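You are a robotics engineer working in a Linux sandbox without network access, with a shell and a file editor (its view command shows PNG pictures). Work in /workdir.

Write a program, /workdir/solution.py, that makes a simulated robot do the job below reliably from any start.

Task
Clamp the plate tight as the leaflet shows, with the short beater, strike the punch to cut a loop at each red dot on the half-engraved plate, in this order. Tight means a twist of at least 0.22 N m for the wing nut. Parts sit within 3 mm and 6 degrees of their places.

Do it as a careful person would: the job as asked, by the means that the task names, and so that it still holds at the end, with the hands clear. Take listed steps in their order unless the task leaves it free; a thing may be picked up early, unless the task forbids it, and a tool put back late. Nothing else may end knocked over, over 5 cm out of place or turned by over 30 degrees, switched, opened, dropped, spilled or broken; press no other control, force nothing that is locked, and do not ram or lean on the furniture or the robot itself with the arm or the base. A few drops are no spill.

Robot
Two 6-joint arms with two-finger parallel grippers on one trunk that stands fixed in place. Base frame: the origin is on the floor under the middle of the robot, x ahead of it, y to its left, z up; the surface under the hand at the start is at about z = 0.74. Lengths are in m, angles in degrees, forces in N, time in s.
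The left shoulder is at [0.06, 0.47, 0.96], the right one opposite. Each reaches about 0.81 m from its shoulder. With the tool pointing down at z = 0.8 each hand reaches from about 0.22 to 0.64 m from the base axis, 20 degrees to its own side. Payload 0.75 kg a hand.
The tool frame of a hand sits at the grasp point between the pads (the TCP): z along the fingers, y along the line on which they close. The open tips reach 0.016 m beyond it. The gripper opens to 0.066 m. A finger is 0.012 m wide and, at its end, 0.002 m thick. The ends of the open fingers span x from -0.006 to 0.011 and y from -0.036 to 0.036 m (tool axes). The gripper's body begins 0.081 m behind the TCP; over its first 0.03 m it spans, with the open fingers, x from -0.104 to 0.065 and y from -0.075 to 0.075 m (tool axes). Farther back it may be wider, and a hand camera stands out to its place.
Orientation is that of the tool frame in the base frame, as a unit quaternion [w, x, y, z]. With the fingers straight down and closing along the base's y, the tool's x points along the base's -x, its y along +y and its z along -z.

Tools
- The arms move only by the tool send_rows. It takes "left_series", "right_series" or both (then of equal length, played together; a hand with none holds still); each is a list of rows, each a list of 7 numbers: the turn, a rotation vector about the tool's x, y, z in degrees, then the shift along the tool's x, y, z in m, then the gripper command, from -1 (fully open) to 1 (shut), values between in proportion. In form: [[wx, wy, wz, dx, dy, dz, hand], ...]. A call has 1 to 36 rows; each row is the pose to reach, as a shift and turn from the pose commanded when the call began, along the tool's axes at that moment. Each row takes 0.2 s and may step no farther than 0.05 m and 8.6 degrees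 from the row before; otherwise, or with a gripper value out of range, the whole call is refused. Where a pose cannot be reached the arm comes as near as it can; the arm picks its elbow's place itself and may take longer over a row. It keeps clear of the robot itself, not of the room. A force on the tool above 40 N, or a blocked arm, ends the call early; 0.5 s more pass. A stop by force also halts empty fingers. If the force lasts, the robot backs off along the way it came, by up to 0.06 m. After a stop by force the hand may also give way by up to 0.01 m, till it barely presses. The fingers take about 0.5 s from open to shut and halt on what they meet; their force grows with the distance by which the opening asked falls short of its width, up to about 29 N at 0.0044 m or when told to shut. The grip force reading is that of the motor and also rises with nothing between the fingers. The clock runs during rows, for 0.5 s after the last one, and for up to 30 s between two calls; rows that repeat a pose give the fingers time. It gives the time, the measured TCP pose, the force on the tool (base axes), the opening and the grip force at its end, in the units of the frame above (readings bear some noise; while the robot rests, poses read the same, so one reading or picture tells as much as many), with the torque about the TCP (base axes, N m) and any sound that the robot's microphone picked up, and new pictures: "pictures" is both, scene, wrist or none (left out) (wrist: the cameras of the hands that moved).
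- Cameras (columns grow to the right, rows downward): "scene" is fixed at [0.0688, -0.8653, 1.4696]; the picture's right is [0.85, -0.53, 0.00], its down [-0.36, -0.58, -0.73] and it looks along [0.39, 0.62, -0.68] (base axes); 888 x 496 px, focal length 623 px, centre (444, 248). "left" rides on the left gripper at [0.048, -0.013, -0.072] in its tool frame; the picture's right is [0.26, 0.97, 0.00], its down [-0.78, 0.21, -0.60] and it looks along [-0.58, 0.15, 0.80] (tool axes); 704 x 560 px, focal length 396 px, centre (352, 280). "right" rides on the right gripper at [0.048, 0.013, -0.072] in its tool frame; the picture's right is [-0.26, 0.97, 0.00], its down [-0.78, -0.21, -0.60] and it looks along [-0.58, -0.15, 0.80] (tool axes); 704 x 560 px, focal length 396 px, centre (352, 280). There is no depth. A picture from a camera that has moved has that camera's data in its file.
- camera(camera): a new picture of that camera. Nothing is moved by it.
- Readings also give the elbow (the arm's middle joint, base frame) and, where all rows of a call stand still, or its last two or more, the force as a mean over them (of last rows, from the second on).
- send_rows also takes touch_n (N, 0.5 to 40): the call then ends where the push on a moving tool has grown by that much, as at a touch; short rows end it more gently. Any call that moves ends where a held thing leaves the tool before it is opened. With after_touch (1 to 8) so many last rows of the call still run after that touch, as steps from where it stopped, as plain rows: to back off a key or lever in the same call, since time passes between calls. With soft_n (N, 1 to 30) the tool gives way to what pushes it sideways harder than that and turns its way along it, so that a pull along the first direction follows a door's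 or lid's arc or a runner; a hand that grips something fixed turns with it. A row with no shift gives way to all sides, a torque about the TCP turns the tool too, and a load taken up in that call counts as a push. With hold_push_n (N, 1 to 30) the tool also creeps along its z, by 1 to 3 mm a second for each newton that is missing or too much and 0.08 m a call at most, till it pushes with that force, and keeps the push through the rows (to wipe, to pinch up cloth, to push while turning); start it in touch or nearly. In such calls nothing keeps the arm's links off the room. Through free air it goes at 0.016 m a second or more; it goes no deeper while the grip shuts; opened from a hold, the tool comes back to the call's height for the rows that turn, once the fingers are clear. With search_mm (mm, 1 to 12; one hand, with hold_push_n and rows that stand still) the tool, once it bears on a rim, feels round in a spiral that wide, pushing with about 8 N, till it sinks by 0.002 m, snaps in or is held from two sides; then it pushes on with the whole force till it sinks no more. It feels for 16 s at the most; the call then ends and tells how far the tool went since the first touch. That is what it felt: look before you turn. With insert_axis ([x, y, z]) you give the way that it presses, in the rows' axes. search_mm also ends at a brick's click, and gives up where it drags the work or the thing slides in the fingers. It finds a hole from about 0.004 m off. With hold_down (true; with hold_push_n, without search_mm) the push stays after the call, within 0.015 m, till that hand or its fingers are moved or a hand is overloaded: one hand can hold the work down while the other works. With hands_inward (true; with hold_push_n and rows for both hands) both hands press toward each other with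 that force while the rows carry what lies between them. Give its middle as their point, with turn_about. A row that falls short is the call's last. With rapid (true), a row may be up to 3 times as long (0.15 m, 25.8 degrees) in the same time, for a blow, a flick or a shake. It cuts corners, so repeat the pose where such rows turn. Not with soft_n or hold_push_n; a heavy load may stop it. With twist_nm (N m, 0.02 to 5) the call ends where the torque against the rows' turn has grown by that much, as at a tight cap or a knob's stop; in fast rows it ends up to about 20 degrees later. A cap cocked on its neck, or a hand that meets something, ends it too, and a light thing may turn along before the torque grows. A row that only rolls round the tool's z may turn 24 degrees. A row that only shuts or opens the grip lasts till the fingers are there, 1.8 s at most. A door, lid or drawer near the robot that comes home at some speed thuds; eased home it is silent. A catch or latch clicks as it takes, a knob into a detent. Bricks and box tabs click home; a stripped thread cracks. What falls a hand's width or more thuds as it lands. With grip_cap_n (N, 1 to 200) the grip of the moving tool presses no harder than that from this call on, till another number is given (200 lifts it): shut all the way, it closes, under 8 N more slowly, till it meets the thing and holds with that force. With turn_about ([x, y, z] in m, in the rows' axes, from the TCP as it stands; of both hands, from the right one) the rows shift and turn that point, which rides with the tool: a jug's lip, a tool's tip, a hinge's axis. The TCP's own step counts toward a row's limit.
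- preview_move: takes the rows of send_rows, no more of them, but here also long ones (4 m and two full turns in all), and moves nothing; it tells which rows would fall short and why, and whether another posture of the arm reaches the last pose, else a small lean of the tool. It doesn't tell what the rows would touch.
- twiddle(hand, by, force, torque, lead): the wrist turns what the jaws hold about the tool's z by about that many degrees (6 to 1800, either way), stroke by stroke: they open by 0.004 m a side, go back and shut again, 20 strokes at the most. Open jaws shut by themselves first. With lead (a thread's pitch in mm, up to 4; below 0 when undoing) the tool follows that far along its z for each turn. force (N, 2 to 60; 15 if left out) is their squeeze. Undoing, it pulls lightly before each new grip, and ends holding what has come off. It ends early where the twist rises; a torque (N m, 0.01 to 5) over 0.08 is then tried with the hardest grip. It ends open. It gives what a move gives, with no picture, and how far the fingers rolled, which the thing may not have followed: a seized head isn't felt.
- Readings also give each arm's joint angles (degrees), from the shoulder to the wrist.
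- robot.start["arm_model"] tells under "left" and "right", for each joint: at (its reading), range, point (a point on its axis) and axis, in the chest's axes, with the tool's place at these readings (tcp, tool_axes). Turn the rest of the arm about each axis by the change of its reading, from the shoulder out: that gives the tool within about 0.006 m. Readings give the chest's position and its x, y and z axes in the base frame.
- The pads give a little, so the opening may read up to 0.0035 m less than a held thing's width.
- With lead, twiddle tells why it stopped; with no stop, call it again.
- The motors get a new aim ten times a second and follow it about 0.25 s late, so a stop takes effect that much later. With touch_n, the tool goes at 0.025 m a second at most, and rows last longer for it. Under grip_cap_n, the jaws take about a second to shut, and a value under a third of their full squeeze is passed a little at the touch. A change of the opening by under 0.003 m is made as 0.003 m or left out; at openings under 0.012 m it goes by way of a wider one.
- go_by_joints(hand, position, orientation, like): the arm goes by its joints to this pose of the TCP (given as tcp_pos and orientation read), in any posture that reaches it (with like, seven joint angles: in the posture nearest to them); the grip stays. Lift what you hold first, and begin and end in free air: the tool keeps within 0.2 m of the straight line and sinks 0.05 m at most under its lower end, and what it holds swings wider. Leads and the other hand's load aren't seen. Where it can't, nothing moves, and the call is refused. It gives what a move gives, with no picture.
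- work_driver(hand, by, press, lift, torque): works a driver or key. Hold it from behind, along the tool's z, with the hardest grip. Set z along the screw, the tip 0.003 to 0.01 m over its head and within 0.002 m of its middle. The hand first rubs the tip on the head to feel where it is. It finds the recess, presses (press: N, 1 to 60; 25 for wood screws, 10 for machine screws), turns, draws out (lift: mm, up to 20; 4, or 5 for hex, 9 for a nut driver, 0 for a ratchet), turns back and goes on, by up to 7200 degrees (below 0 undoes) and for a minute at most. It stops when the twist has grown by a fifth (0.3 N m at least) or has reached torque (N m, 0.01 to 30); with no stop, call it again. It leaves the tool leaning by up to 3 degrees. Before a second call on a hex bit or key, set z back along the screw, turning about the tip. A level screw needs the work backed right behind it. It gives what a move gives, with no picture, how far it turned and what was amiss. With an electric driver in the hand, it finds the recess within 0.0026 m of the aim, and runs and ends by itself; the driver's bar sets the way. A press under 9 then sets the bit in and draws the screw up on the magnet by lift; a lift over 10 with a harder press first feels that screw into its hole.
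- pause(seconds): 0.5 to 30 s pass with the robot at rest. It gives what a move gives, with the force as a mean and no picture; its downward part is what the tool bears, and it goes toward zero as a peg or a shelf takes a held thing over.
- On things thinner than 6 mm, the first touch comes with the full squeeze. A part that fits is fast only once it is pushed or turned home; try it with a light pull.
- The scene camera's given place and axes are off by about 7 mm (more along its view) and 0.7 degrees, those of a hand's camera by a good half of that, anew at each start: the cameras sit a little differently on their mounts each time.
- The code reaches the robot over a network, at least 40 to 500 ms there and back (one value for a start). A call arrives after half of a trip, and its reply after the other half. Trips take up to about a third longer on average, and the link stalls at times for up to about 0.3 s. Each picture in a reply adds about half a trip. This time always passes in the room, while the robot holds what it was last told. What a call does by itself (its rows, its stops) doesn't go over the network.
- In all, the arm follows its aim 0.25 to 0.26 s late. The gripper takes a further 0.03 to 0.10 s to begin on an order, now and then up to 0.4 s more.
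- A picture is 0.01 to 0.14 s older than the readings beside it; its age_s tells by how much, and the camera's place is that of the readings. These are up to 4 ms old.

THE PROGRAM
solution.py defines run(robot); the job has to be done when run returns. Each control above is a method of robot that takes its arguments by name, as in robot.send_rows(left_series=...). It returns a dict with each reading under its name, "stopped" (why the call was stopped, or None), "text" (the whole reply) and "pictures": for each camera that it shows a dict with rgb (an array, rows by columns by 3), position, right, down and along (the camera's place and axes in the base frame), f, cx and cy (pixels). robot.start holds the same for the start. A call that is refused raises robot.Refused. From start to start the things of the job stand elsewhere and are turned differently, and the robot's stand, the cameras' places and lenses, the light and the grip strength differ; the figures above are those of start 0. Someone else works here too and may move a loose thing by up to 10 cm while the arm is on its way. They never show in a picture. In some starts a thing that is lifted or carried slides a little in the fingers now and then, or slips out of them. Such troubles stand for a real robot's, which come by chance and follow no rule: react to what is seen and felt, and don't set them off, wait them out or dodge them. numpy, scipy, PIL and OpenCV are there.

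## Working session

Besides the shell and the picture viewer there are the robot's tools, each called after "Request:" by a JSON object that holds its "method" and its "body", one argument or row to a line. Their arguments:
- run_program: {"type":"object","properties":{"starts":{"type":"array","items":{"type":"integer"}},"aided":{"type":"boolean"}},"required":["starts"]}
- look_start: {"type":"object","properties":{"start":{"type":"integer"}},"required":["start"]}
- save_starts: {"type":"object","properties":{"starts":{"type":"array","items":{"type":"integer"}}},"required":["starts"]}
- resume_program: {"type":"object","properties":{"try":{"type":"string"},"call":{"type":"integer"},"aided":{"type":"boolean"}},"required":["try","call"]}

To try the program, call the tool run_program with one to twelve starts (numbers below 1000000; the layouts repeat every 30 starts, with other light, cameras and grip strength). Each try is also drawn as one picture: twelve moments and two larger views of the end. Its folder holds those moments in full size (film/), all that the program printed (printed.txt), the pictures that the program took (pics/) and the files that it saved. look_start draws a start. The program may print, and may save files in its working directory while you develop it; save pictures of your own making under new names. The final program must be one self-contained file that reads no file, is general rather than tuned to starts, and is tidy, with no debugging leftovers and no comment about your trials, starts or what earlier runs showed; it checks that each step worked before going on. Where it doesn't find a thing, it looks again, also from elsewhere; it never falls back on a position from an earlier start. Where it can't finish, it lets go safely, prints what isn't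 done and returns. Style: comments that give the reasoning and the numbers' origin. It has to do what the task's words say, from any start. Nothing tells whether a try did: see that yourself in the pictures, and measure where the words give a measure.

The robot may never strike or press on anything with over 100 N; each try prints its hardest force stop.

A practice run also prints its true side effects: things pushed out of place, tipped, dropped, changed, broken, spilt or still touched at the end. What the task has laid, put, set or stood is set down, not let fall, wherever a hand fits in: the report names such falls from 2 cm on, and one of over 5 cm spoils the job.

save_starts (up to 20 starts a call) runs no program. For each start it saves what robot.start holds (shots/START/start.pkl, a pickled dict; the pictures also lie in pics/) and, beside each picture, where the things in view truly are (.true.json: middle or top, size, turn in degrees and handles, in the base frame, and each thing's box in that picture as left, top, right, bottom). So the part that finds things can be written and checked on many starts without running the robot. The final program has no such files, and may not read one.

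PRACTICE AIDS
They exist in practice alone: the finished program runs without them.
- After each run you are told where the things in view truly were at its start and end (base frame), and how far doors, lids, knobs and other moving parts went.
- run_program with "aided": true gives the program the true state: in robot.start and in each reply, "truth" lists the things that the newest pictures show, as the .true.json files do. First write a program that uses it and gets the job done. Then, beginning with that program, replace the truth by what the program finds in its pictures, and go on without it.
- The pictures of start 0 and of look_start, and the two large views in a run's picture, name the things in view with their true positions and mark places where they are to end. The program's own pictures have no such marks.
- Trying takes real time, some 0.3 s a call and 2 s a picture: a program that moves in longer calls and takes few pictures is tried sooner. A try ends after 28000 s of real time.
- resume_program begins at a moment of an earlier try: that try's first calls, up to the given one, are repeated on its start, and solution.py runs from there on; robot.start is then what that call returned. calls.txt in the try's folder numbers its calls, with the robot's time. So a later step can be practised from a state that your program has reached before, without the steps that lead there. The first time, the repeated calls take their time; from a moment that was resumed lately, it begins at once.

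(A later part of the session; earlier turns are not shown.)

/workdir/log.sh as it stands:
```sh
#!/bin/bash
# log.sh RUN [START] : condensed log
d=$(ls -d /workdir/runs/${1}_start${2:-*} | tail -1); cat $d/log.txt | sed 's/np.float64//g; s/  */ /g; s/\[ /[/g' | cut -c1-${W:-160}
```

```bash
cd /workdir; W=220 ./log.sh 057 | awk '{split(substr($1,2),a," "); if (a[1]+0>=1228 && a[1]+0<=1345) print}' | grep -vE "line_up|hover" | sed 's/ M \[[^]]*\]//; s/ dq.*//' | cut -c1-170
```

```text
[1228 2180s] glance nut m0.81/81 [-0.77 -0.38 1.42] change -0 [108.8 1.7 64.6] y-173.0 t0 [107.8 2.7 45.6] y-1.0 t0 #135
[1232 2185s] grip WING 45 lag -0.7 w 4.6 Mz -0.06 M6 0.33 Ft 8.0 F [-6.7 7.2 1.5] miss [-2.3 0.9 -1.1]
[1233 2186s] turn WING 37 lag -0.5 w 4.3 Mz 0.16 M6 0.22 Ft -14.8 F [12. -14.9 -5.7] miss [-2.1 0.6 -1.2]
[1234 2187s] turn WING 29 lag -0.3 w 4.3 Mz 0.19 M6 0.19 Ft -9.3 F [7.8 -10.6 -2.3] miss [-2.2 0.6 -1.4]
[1235 2188s] turn WING 21 lag -0.1 w 4.1 Mz 0.17 M6 0.21 Ft -7.0 F [5.3 -8.9 -3.5] miss [-2.1 0.8 -1.7]
[1236 2189s] turn WING 13 lag -0.1 w 3.8 Mz 0.17 M6 0.16 Ft -4.6 F [5.2 -7.4 -2.5] miss [-1.8 1.3 -1.7]
[1237 2191s] turn WING 5 lag -0.3 w 3.8 Mz 0.02 M6 0.20 Ft -2.2 F [4.6 -5.5 -4. ] miss [-1.8 1.6 -1.5]
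[1238 2193s] turn WING -3 lag -0.2 w 3.8 Mz -0.02 M6 0.13 Ft 1.4 F [6.5 -3.7 -5.5] miss [-1.5 1.7 -1.5]
[1239 2194s] turn WING -11 lag -0.3 w 3.8 Mz 0.04 M6 0.10 Ft -7.3 F [-18.5 10. 4.7] miss [-0.9 2. -1.9]
[1240 2196s] turn WING -19 lag -0.1 w 3.8 Mz 0.06 M6 0.05 Ft -10.4 F [-20.4 12.1 5.6] miss [-0.8 2. -2. ]
[1241 2197s] turn WING -27 lag 0.0 w 3.8 Mz 0.07 M6 0.00 Ft -10.9 F [-16.9 10.1 3.8] miss [-0.6 2.1 -1.9]
[1242 2198s] turn WING -35 lag 0.3 w 3.8 Mz 0.18 M6 -0.21 Ft -13.9 F [-17.9 10.5 1.4] miss [-0.5 2.3 -1.9]
[1243 2199s] turn WING -43 lag 0.9 w 4.1 Mz 0.18 M6 -0.25 Ft -14.7 F [-16.3 8.3 2.9] miss [-0.5 2.4 -2.1]
[1244 2200s] turn WING -45 lag 0.8 w 4.1 Mz 0.26 M6 -0.34 Ft -17.1 F [-18.4 10. 2.7] miss [-0.3 2.5 -2. ]
[1245 2202s] stroke 2174 [0.16 0.19 0.17 0.17 0.02 -0.02 0.04 0.06 0.07 0.18 0.18 0.26] [-1. -1. -2. -2. -1. -2. -2. -2. -2. -2. -2. -2.]
[1247 2209s] glance nut m0.81/114 [0.77 0.42 0.67] change 0 [108.8 1.7 64.6] y98.0 t0 [107.8 2.7 45.6] y-1.0 t0 #136
[1253 2216s] grip tips 46 lag 1.0 w 40.6 Mz -0.19 M6 -0.05 Ft 14.2 F [-11.2 12.7 2.2] miss [-1.9 0.1 1.8]
[1254 2217s] turn tips 38 lag 1.5 w 40.6 Mz 0.39 M6 -0.29 Ft -10.2 F [5. -10.2 -0.7] miss [-1.6 0.2 1.6]
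[1255 2218s] turn tips 30 lag 1.5 w 40.6 Mz 0.34 M6 -0.28 Ft -8.4 F [6.3 -9.3 -2.7] miss [-1.4 0.4 1.2]
[1256 2220s] turn tips 22 lag 1.3 w 40.6 Mz 0.37 M6 -0.29 Ft -7.2 F [6.2 -9.2 -2.2] miss [-1.4 0.6 1.1]
[1257 2221s] turn tips 14 lag 1.5 w 40.6 Mz 0.49 M6 -0.41 Ft -5.3 F [5.6 -8.3 -1.2] miss [-0.7 0.3 1.2]
[1258 2222s] turn tips 6 lag 0.8 w 40.6 Mz 0.27 M6 -0.19 Ft -3.9 F [11.9 -12. -3.3] miss [0.1 -0.3 1.6]
[1259 2224s] turn tips -2 lag 0.1 w 39.1 Mz -0.18 M6 0.08 Ft 0.3 F [16.3 -13.2 -6.2] miss [0.3 -1.2 1.7]
[1260 2225s] turn tips -10 lag -0.2 w 36.5 Mz -0.17 M6 0.24 Ft -4.1 F [-7.1 1.7 1.8] miss [1.2 -3.5 2.2]
[1261 2227s] turn tips -18 lag 0.3 w 14.9 Mz 0.01 M6 -0.03 Ft -6.7 F [-12.4 6.4 3.1] miss [0.2 -1.6 0.9]
[1262 2228s] turn tips -26 lag 0.3 w 14.4 Mz 0.11 M6 -0.06 Ft -6.3 F [-8.5 3.1 1.8] miss [0.3 -2.2 1.3]
[1263 2230s] TEXT stopped in row 2 (left hand): the held thing left the tool; the commanded pose is now the measured one
[1263 2230s] TROUBLE stopped in row 2 (left hand): the held thing left the tool; the commanded pose is now the measured one
[1267 2238s] glance nut m0.90/91 [0.94 0.24 0.17] change 7 [108.8 1.7 64.6] y106.0 t0 [107.8 2.7 45.6] y0.0 t0 #137
[1269 2244s] glance nut m0.93/58 [-0.9 -1.12 0.38] change 2 [108.8 1.7 64.6] y106.0 t0 [107.8 2.7 45.6] y0.0 t0 #138
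[1279 2256s] MISS WING -35 lag 0.1 w 58.1 Mz -0.08 M6 0.06 Ft 0.1 F [0. 0.2 3. ] miss [2.3 -1.2 4.9]
[1281 2258s] glance nut m0.87/60 [0.06 -0.19 0.3 ] change -1 [108.8 1.7 64.6] y106.0 t0 [107.8 2.7 45.6] y0.0 t0 #139
[1291 2270s] MISS WING -36 lag 0.1 w 58.1 Mz 0.02 M6 -0.03 Ft 0.7 F [0.5 0.8 2.3] miss [3. -1.1 4.3]
[1293 2272s] glance nut m0.88/59 [-0.22 -0.33 0.04] change 0 [108.8 1.7 64.6] y106.0 t0 [107.8 2.7 45.6] y0.0 t0 #140
[1300 2280s] MISS WING -36 lag 0.2 w 58.1 Mz -0.12 M6 -0.02 Ft 0.3 F [0.1 0.7 2. ] miss [0.8 -0.5 4.2]
[1302 2283s] glance nut m0.85/61 [0.41 -0.1 -0.04] change 0 [108.8 1.7 64.6] y106.0 t0 [107.8 2.7 45.6] y0.0 t0 #141
[1312 2295s] grip WING -36 lag -0.0 w 4.3 Mz -0.11 M6 -0.16 Ft -5.1 F [-6.2 3.1 4.9] miss [0.9 -1.8 1.4]
[1313 2296s] turn WING -44 lag 0.8 w 4.3 Mz 0.22 M6 -0.39 Ft -18.0 F [-19.4 8.6 -1.9] miss [-1. -2.3 1.5]
[1314 2297s] turn WING -45 lag 0.7 w 4.3 Mz 0.21 M6 -0.34 Ft -17.9 F [-18.8 6.4 -1.8] miss [-1.2 -2.3 1.5]
[1315 2299s] stroke 2174 [0.22 0.21] [2. 2.]
[1317 2305s] glance nut m0.72/119 [-0.06 1.44 0.47] change 1 [108.8 1.7 64.6] y100.0 t0 [107.8 2.7 45.6] y-1.0 t0 #142
[1326 2316s] grip tips 47 lag -0.0 w 40.6 Mz -0.07 M6 0.01 Ft 10.9 F [-9.4 9.5 3. ] miss [0.7 0.3 1.9]
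[1327 2317s] turn tips 39 lag 0.7 w 40.6 Mz 0.30 M6 -0.18 Ft -19.9 F [18. -19.6 -8.3] miss [0.6 0.3 2. ]
[1328 2319s] turn tips 31 lag 1.1 w 40.6 Mz 0.32 M6 -0.39 Ft -16.5 F [17.5 -18.7 -9.4] miss [0.6 0.2 2.1]
[1329 2320s] turn tips 23 lag 0.9 w 40.6 Mz 0.35 M6 -0.34 Ft -13.2 F [17.9 -18.4 -10.2] miss [0.4 0.1 2.4]
[1330 2321s] turn tips 15 lag 1.0 w 40.6 Mz 0.39 M6 -0.30 Ft -7.8 F [13.3 -14.1 -8.7] miss [0.4 -0.2 2.4]
[1331 2322s] turn tips 7 lag 0.9 w 40.6 Mz 0.42 M6 -0.30 Ft -5.1 F [17.7 -16.5 -9.3] miss [0. 0. 2.5]
[1332 2324s] turn tips -1 lag 0.6 w 40.6 Mz 0.18 M6 -0.19 Ft -1.0 F [15.3 -13.6 -10.2] miss [-1. 0.3 2.7]
[1333 2326s] turn tips -9 lag -0.8 w 37.9 Mz -0.40 M6 0.30 Ft -3.0 F [-9.1 5.3 -0.4] miss [0.7 -2.8 3.4]
[1334 2328s] turn tips -17 lag -0.5 w 6.7 Mz 0.09 M6 -0.01 Ft -7.1 F [-12.1 4.9 0.9] miss [1. -3.3 6.7]
[1335 2330s] turn tips -25 lag 0.0 w 4.1 Mz 0.13 M6 -0.12 Ft -7.4 F [-9.9 3.1 0.6] miss [1. -3.4 9.1]
[1336 2331s] turn tips -33 lag 0.4 w 4.1 Mz 0.17 M6 -0.15 Ft -12.0 F [-14.8 6.1 1.4] miss [0.5 -3.6 9.1]
[1337 2332s] turn tips -41 lag 0.5 w 4.3 Mz 0.21 M6 -0.25 Ft -15.8 F [-17.4 6.5 -0.3] miss [0.2 -3.7 9.1]
[1338 2333s] turn tips -45 lag 0.5 w 4.1 Mz 0.24 M6 -0.21 Ft -16.9 F [-17.9 7.3 0.3] miss [0.2 -3.3 9.2]
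[1339 2335s] stroke 2264 [0.3 0.32 0.35 0.39 0.42 0.18 -0.4 0.09 0.13 0.17 0.21 0.24] [2. 2. 2. 2. 2. 3. 3. 7. 9. 9. 9. 9.]
[1342 2342s] glance nut m0.74/69 [0.57 -0.55 0.56] change 0 [-53.9 94.6 65.6] y-40.0 t0 [-53.9 93.6 45.6] y-59.0 t0 #143
[1344 2346s] glance nut m0.86/58 [-0.82 0.02 0.92] change 2 [-53.9 94.6 65.6] y-40.0 t0 [-53.9 93.6 45.6] y-59.0 t0 #144
```

```bash
cd /workdir; W=220 ./log.sh 057 | awk '{split(substr($1,2),a," "); if (a[1]+0>=1390) print}' | grep -vE "line_up|hover" | sed 's/ M \[[^]]*\]//; s/ dq.*//; s/ F \[[^]]*\]//; s/ miss.*//; s/^\[[0-9]* [0-9]*s\] turn//' | awk '/^ (tips|WING)/{printf "%s %s:w%s,%s(%s) ", ($1=="tips"?"t":"W"),$2,$6,$8,$4; next}{print}' | cut -c1-420
```

```text
[1391 2426s] glance nut m0.80/108 [-0.84 -0.49 0.94] change 0 [-53.9 94.6 64.6] y95.0 t0 [-53.9 93.6 45.6] y-60.0 t0 #147
[1398 2434s] grip tips 45 lag -0.5 w 40.6 Mz 0.14 M6 -0.05 Ft 0.3
t 37:w40.6,0.26(-0.2) t 29:w40.6,0.20(0.4) t 21:w40.6,0.20(-0.4) t 13:w40.6,0.19(-0.3) t 5:w40.6,0.00(0.0) t -3:w40.6,0.09(-0.5) t -11:w40.6,0.22(0.3) t -19:w40.6,0.31(-0.8) t -27:w40.6,0.36(-0.7) t -35:w40.6,0.37(0.0) t -43:w40.6,0.59(0.6) t -45:w40.6,0.46(0.3) [1411 2452s] stroke 2275 [0.26 0.2 0.2 0.19 0. 0.09 0.22 0.31 0.36 0.37 0.59 0.46] [-1. -1. -1. -1. -1. -1. -1. -1. -1. -1. -1. -1.]
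[1413 2458s] glance nut m0.67/51 [0.61 0.51 0.44] change 5 [-53.9 94.6 64.6] y10.0 t0 [-52.9 93.6 45.6] y-62.0 t0 #148
[1420 2467s] grip WING 50 lag 0.3 w 3.8 Mz -0.21 M6 0.04 Ft 6.7
W 42:w4.3,0.43(0.6) W 34:w4.6,0.56(0.8) W 26:w6.0,0.44(-0.3) W 18:w7.4,0.34(-0.7) W 10:w8.4,0.31(-0.4) W 2:w9.1,0.19(-0.6) W -6:w10.1,0.09(-1.3) W -14:w10.8,0.22(-1.5) W -22:w11.0,0.24(-1.8) W -30:w11.0,0.12(-2.1) W -38:w10.8,0.04(-2.2) W -45:w10.3,0.05(-2.3) [1433 2490s] stroke 2368 [0.43 0.56 0.44 0.34 0.31 0.19 0.09 0.22 0.24 0.12 0.04 0.05] [-1. -1. -1. -0. 0. 1. 1. 1. 2. 3. 3. 4.]
[1435 2497s] glance nut m0.13/137 [0.2 1.82 2.35] change 23 [-53.9 94.6 64.6] y-5.0 t0 [-52.9 93.6 45.6] y-65.0 t0 #149
[1435 2497s] TROUBLE a nut is not seen on its stud
[1439 2503s] glance nut m0.74/57 [-1.32 -0.1 1.02] change 82 [-53.9 94.6 64.6] y-5.0 t0 [-52.9 93.6 45.6] y-65.0 t0 #150
[1441 2506s] glance nut m0.62/53 [0.99 -0.09 0.54] change 1 [-53.9 94.6 64.6] y-5.0 t0 [-52.9 93.6 45.6] y-65.0 t0 #151
[1448 2515s] grip WING 36 lag -0.2 w 3.8 Mz -0.11 M6 -0.03 Ft 1.9
W 28:w4.6,0.55(0.4) W 20:w6.0,0.38(-0.3) W 12:w7.2,0.36(-0.3) W 4:w8.2,0.26(-0.1) W -4:w9.1,0.13(-1.1) W -12:w9.8,0.22(-0.8) W -20:w10.3,0.25(-1.3) W -28:w10.8,0.21(-1.9) W -36:w10.8,0.13(-1.8) W -44:w11.3,0.12(-1.9) W -45:w11.3,0.10(-2.1) [1460 2532s] stroke 2368 [0.55 0.38 0.36 0.26 0.13 0.22 0.25 0.21 0.13 0.12 0.1 ] [0. 0. 1. 2. 2. 2. 2. 3. 3. 3. 3.]
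[1462 2539s] glance nut m0.11/128 [1.62 1.16 1.9 ] change 26 [-53.9 94.6 64.6] y-10.0 t0 [-52.9 93.6 45.6] y-66.0 t0 #152
[1462 2539s] TROUBLE a nut is not seen on its stud
[1466 2545s] glance nut m0.80/56 [-1.06 -0.05 1.07] change 77 [-53.9 94.6 64.6] y-10.0 t0 [-52.9 93.6 45.6] y-66.0 t0 #153
[1468 2548s] glance nut m0.67/51 [1.12 -0.55 0.43] change 5 [-53.9 94.6 64.6] y-10.0 t0 [-52.9 93.6 45.6] y-66.0 t0 #154
[1475 2556s] grip WING 35 lag 0.0 w 4.1 Mz -0.29 M6 0.15 Ft 8.3
W 27:w4.3,0.41(0.2) W 19:w5.5,0.52(0.3) W 11:w6.7,0.42(-0.1) W 3:w7.9,0.19(-0.1) W -5:w9.1,0.22(-0.8) W -13:w9.8,0.39(-0.6) W -21:w10.6,0.38(-0.9) W -29:w10.8,0.28(-1.3) W -37:w11.3,0.24(-1.7) W -45:w11.5,0.19(-2.0) [1486 2573s] stroke 2368 [0.41 0.52 0.42 0.19 0.22 0.39 0.38 0.28 0.24 0.19] [1. 1. 2. 2. 3. 3. 3. 3. 4. 4.]
[1488 2579s] glance nut m0.07/101 [-0.74 -0.83 -0.1 ] change -30 [-53.9 94.6 64.6] y-13.0 t0 [-52.9 93.6 45.6] y-68.0 t0 #155
[1488 2579s] TROUBLE a nut is not seen on its stud
[1492 2586s] glance nut m0.84/58 [-1.09 0.77 1.17] change 74 [-53.9 94.6 64.6] y-13.0 t0 [-52.9 93.6 45.6] y-68.0 t0 #156
[1496 2600s] glance nut m0.95/60 [0.54 -0.01 0.88] change -0 [-52.5 -93.4 64.6] y-133.0 t0 [-52.5 -93.4 45.6] y-119.0 t0 #157
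[1498 2604s] glance nut m0.73/90 [-0.46 0.06 0.93] change 0 [-52.5 -93.4 64.6] y-133.0 t0 [-52.5 -93.4 45.6] y-119.0 t0 #158
[1506 2613s] grip tips 90 lag -0.4 w 40.6 Mz -0.03 M6 0.04 Ft 7.8
t 59:w40.6,0.05(-0.3) t 51:w40.6,0.06(-0.3) t 43:w40.6,0.04(-0.3) t 35:w40.6,0.06(-0.4) t 27:w40.6,0.08(-0.3) t 19:w40.6,0.13(-0.3) t 11:w40.6,0.11(-0.4) t 3:w40.6,0.08(-0.2) t -5:w40.6,0.04(-0.2) t -13:w40.6,0.10(-0.1) t -21:w40.6,0.07(0.1) t -29:w40.6,0.14(-0.1) t -37:w40.6,0.19(0.3) t -45:w40.6,0.22(0.5) t -53:w40.6,0.32(0.9) t -61:w40.6,0.40(1.3) t -69:w40.6,0.44(1.1) t -77:w40.6,0.51(1.6) t -85:w40.6,0.28(0.4) t
[1529 2638s] glance nut m0.80/98 [0.02 0.14 0.6 ] change 17 [-52.5 -92.4 64.6] y64.0 t0 [-52.5 -93.4 45.6] y-119.0 t0 #159
[1538 2650s] grip tips 107 lag -0.3 w 40.6 Mz 0.03 M6 -0.02 Ft 18.3
t 99:w40.3,0.37(1.0) t 91:w39.8,0.25(0.9) t 83:w37.2,-0.33(-1.3) t 75:w4.1,0.14(-0.5) t 67:w4.1,0.24(0.0) t 59:w4.1,0.25(-0.0) t 51:w4.3,0.36(0.5) t 43:w4.3,0.36(0.4) t 35:w4.6,0.42(0.8) t 27:w4.8,0.51(1.0) t 19:w5.5,0.53(1.3) t 11:w6.0,0.60(1.7) [1552 2665s] stroke 2296 [0.37 0.25 -0.33 0.14 0.24 0.25 0.36 0.36 0.42 0.51 0.53 0.6 ] [1. 0. -1. -2. -2. -2. -2. -2. -2. -2. -2. -3.]
[1554 2667s] glance nut m0.18/130 [1.25 2.67 2.17] change 3 [-52.5 -93.4 64.6] y72.0 t0 [-52.5 -93.4 45.6] y-119.0 t0 #160
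[1554 2667s] TROUBLE a nut is not seen on its stud
[1558 2674s] glance nut m0.92/74 [0.09 -0.11 0.95] change -78 [-52.5 -93.4 64.6] y72.0 t0 [-52.5 -93.4 45.6] y-119.0 t0 #161
[1560 2678s] glance nut m0.98/93 [0.36 -0.65 1.21] change -0 [-52.5 -93.4 64.6] y72.0 t0 [-52.5 -93.4 45.6] y-119.0 t0 #162
[1567 2686s] grip tips -66 lag -0.1 w 40.6 Mz 0.05 M6 -0.08 Ft 4.4
t -74:w40.6,0.51(1.6) t -82:w40.3,0.26(0.7) [1570 2689s] TEXT stopped in row 2 (right hand): the held thing left the tool; the commanded pose is now the measured one
[1570 2689s] TROUBLE stopped in row 2 (right hand): the held thing left the tool; the commanded pose is now the measured one
[1574 2698s] glance nut m0.86/71 [0.13 0.7 0.83] change 1 [-52.5 -93.4 64.6] y73.0 t0 [-52.5 -93.4 45.6] y-119.0 t0 #163
[1576 2703s] glance nut m0.99/83 [-0.15 -0.7 1.26] change -0 [-52.5 -93.4 64.6] y73.0 t0 [-52.5 -93.4 45.6] y-119.0 t0 #164
[1583 2711s] grip tips -65 lag 0.0 w 40.6 Mz 0.01 M6 -0.02 Ft 10.0
t -73:w40.6,0.50(2.1) t -81:w40.6,0.53(2.2) t -89:w39.6,-0.03(0.8) t -90:w39.4,0.19(1.1) [1588 2717s] stroke 2397 [0.5 0.53 -0.03 0.19] [0. 0. 0. 0.]
[1590 2720s] glance nut m0.85/95 [-0.67 0.7 0.29] change 15 [-52.5 -92.4 64.6] y63.0 t0 [-52.5 -93.4 45.6] y-119.0 t0 #165
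[1592 2723s] grip tips 106 lag 0.1 w 40.6 Mz -0.01 M6 -0.00 Ft 0.7
t 98:w40.6,0.49(2.0) t 90:w40.3,0.22(0.8) t 82:w25.9,-0.17(-1.3) t 74:w3.8,0.13(-0.5) t 66:w3.8,0.22(0.1) t 58:w3.8,0.25(0.3) t 50:w4.1,0.32(0.2) t 42:w4.1,0.32(0.6) t 34:w4.8,0.39(1.2) t 26:w5.8,0.45(1.2) t 18:w6.7,0.46(1.4) t 10:w7.2,0.51(1.6) t 2:w7.7,0.59(1.7) t -6:w8.2,0.62(2.1) t -14:w8.9,0.67(2.1) t -22:w9.4,0.66(2.5) t -30:w9.8,0.60(2.3) t -38:w10.3,0.66(2.0) t -46:w10.8,0.56(2.3) t -54:w11.5,0.63(2.6) t -62:
[1614 2745s] TEXT stopped in row 2 (right hand): the force on the tool passed its limit at 42 N (the readings are from after the stop); the commanded pose is now the measured one
[1614 2745s] TROUBLE stopped in row 2 (right hand): the force on the tool passed its limit at 42 N (the readings are from after the stop); the commanded pose is now the measured one
[1618 2754s] glance nut m0.89/70 [0.47 -0. 1.14] change -23 [-52.5 -92.4 64.6] y40.0 t0 [-52.5 -92.4 45.6] y-119.0 t0 #166
[1621 2760s] glance nut m0.89/70 [0.49 -0.22 0.99] change -0 [-52.5 -92.4 64.6] y40.0 t0 [-52.5 -92.4 45.6] y-119.0 t0 #167
```

```bash
cd /workdir; W=260 ./log.sh 057 | awk '{split(substr($1,2),a," "); if ((a[1]+0>=977 && a[1]+0<=1000)||(a[1]+0>=1036 && a[1]+0<=1050)||(a[1]+0>=1267 && a[1]+0<=1313)) print}' | sed 's/ M \[[^]]*\]//; s/ w [0-9.]* Mz.*Ft [-0-9.]*//' | grep -v glance | cut -c1-170; echo; W=260 ./log.sh 057 | grep -E "\] grip" | sed 's/.*grip //; s/ lag.*miss//; s/ dq.*//' | sed -n 24,52p | tr '\n' ';'; echo; head -c 600 runs/044_start90/calls.txt; ls runs/044_start90 | grep -v "^d[0-9]" | head -40
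```

```text
[977 1687s] stroke 374 [0.12 0.07 0.21] [-1. -1. -2.]
[978 1692s] hover tips 46 lag 0.0 F [1.8 -1. 2.1] miss [0.8 -2.5 15.3] dq [-0.12 0.21 -0.66 -0.16 0.53 0.27]
[983 1699s] line_up 3 0.4981
[985 1701s] MISS tips 45 lag 0.5 F [0.5 -0.7 2.9] miss [-0.3 1.6 4.8] dq [0. -0.56 1.06 0.65 -0.18 -0.54]
[986 1703s] hover tips 45 lag -0.1 F [3. -3.1 3.4] miss [5.1 1.6 15. ] dq [0.41 -0.22 0.47 0.36 -0.61 -0.08]
[989 1706s] line_up 1 1.208
[991 1709s] MISS tips 44 lag -0.3 F [1.2 -2.2 2.6] miss [-0.8 -2. 6.4] dq [-0.14 0.21 -1.18 -0.22 0.84 0.61]
[992 1710s] hover tips 44 lag -0.4 F [5.3 -6.9 1.3] miss [-0.2 -0.1 5.9] dq [0.04 0.04 1.24 0.14 -0.63 -0.08]
[995 1714s] line_up 1 1.473
[999 1719s] grip tips 45 lag 0.2 F [1. -2.5 4.7] miss [0.9 -0. -1.9] dq [0.03 0.19 -0.8 -0.12 0.69 0.12]
[1036 1797s] stroke 734 [0.11 0.08 0.22] [-2. -2. -2.]
[1037 1803s] hover tips 46 lag -0.1 F [4.8 -5.3 1.6] miss [0.5 -1.2 9.1] dq [-0.05 0.22 0.41 0.19 -0.17 -0.27]
[1040 1806s] line_up 1 0.5227
[1042 1809s] MISS tips 44 lag -0.3 F [-13.3 15.2 1.4] miss [-0.8 1.4 -4.5] dq [0.02 0.33 0.3 0.24 0.09 0.13]
[1043 1810s] hover tips 44 lag -0.3 F [-1.7 0.5 3.4] miss [0.8 -1.9 9.5] dq [0.02 0.46 -0.26 -0.44 0.05 0.67]
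[1044 1811s] line_up 0 0.8744
[1047 1815s] grip tips 44 lag -0.7 F [3.6 -4.4 3.9] miss [-0.8 -0.2 -2.1] dq [-0.1 0.39 0.41 0.7 -0.14 -0.57]
[1268 2243s] hover WING -37 lag 0.7 F [-10.4 5.1 1.8] miss [2.4 0.2 28.5] dq [0.02 -1.91 1.21 0.12 -0.45 -0.41]
[1271 2247s] line_up 1 1.35
[1279 2256s] MISS WING -35 lag 0.1 F [0. 0.2 3. ] miss [2.3 -1.2 4.9] dq [-0.02 -1.39 0. -0.38 -0.19 0.52]
[1280 2257s] hover WING -35 lag 0.5 F [2.2 -0.9 2.8] miss [4.5 -1.7 27.7] dq [0.01 -1.3 0.46 -0.32 -0.71 0.42]
[1284 2262s] line_up 2 1.553
[1291 2270s] MISS WING -36 lag 0.1 F [0.5 0.8 2.3] miss [3. -1.1 4.3] dq [0.01 -1.1 -0.63 0.29 0.3 0.12]
[1292 2271s] hover WING -36 lag 0.1 F [5. -1.7 2. ] miss [3.5 -2.3 25.6] dq [-0.03 -0.88 -0.19 0.19 0.07 -0.21]
[1294 2274s] line_up 0 1.456
[1300 2280s] MISS WING -36 lag 0.2 F [0.1 0.7 2. ] miss [0.8 -0.5 4.2] dq [-0.06 -0.99 -0.05 -0.23 0.18 0.01]
[1301 2282s] hover WING -36 lag 0.4 F [2.7 -2. 3.2] miss [2.7 -0.1 27.7] dq [0.01 -1.75 1.13 -0.04 -0.57 0.22]
[1305 2287s] line_up 2 0.3938
[1312 2295s] grip WING -36 lag -0.0 F [-6.2 3.1 4.9] miss [0.9 -1.8 1.4] dq [-0.11 -0.5 -0.43 -0.15 -0.01 -0.2 ]
[1313 2296s] turn WING -44 lag 0.8 F [-19.4 8.6 -1.9] miss [-1. -2.3 1.5] dq [-0.23 -0.07 -0.13 0.09 -0.02 -1.52]

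WING -30 [-0.8 1.5 -0.5];tips 43 [-0. 0.2 0.6];WING 47 [-2.2 0.5 -3.9];tips 45 [0.2 0. -1.9];WING 47 [0.2 0.1 -1.2];tips 45 [0.9 -0. -1.9];WING 46 [1.1 -0.1 -0.3];tips 44 [0.3 0.5 -0.4];WING 46 [-0.1 0.2 -1.8];tips 44 [-0.8 -0.2 -2.1];WING 48 [0.1 -0.7 -1.4];tips 44 [1.5 0.8 3.1];WING 47 [-1.4 0.5 -4.7];tips 44 [1.1 0.6 0.6];WING 47 [-0. -0.2 0.1];tips 42 [1.4 -0.3 -2.5];tips -36 [-0.1 0.7 -0.1];WING 48 [0.2 -0.1 -2.9];tips 45 [2.6 0.3 -0.3];WING 47 [-1.6 0.9 -4. ];tips 45 [-0.5 0.4 2. ];WING 46 [-0.6 1.1 -3.3];tips 44 [-0.7 0.3 2.8];WING 46 [-2.4 0.6 -2.4];tips 45 [-0.6 -0.1 -2.8];WING 45 [-2.3 0.9 -1.1];tips 46 [-1.9 0.1 1.8];WING -36 [0.9 -1.8 1.4];tips 47 [0.7 0.3 1.9];
1 2.7 s go_by_joints
2 4.2 s go_by_joints
3 8.3 s send_rows
4 9.1 s send_rows
5 11.9 s send_rows
6 12.8 s send_rows
7 19.2 s send_rows
8 20.1 s send_rows
9 23.7 s send_rows
10 24.6 s send_rows
11 28.5 s send_rows
12 29.3 s send_rows
13 33.6 s send_rows
14 34.5 s send_rows
15 36.8 s send_rows
16 37.7 s send_rows
17 40.0 s send_rows
18 40.9 s send_rows
19 43.0 s send_rows
20 43.9 s send_rows
21 46.3 s send_rows
22 47.2 s send_rows
23 49.5 s send_rows
24 50.4 s send_rows
25 53.6 s send_rows
26 57.9 s send_rows
27 58.8 s send_rows
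28 61.6 s send_rows
29 62.5 s send_rows
30 68.1 s send_rows
31 69.0calls.txt
film
film.png
log.txt
pics
printed.txt
solution.py
state_cal.pkl
state_fetched.pkl
state_last.pkl
state_p0.pkl
state_p1.pkl
state_p2.pkl
state_p3.pkl
state_p4.pkl
state_p5.pkl
state_p6.pkl
state_p7.pkl
```

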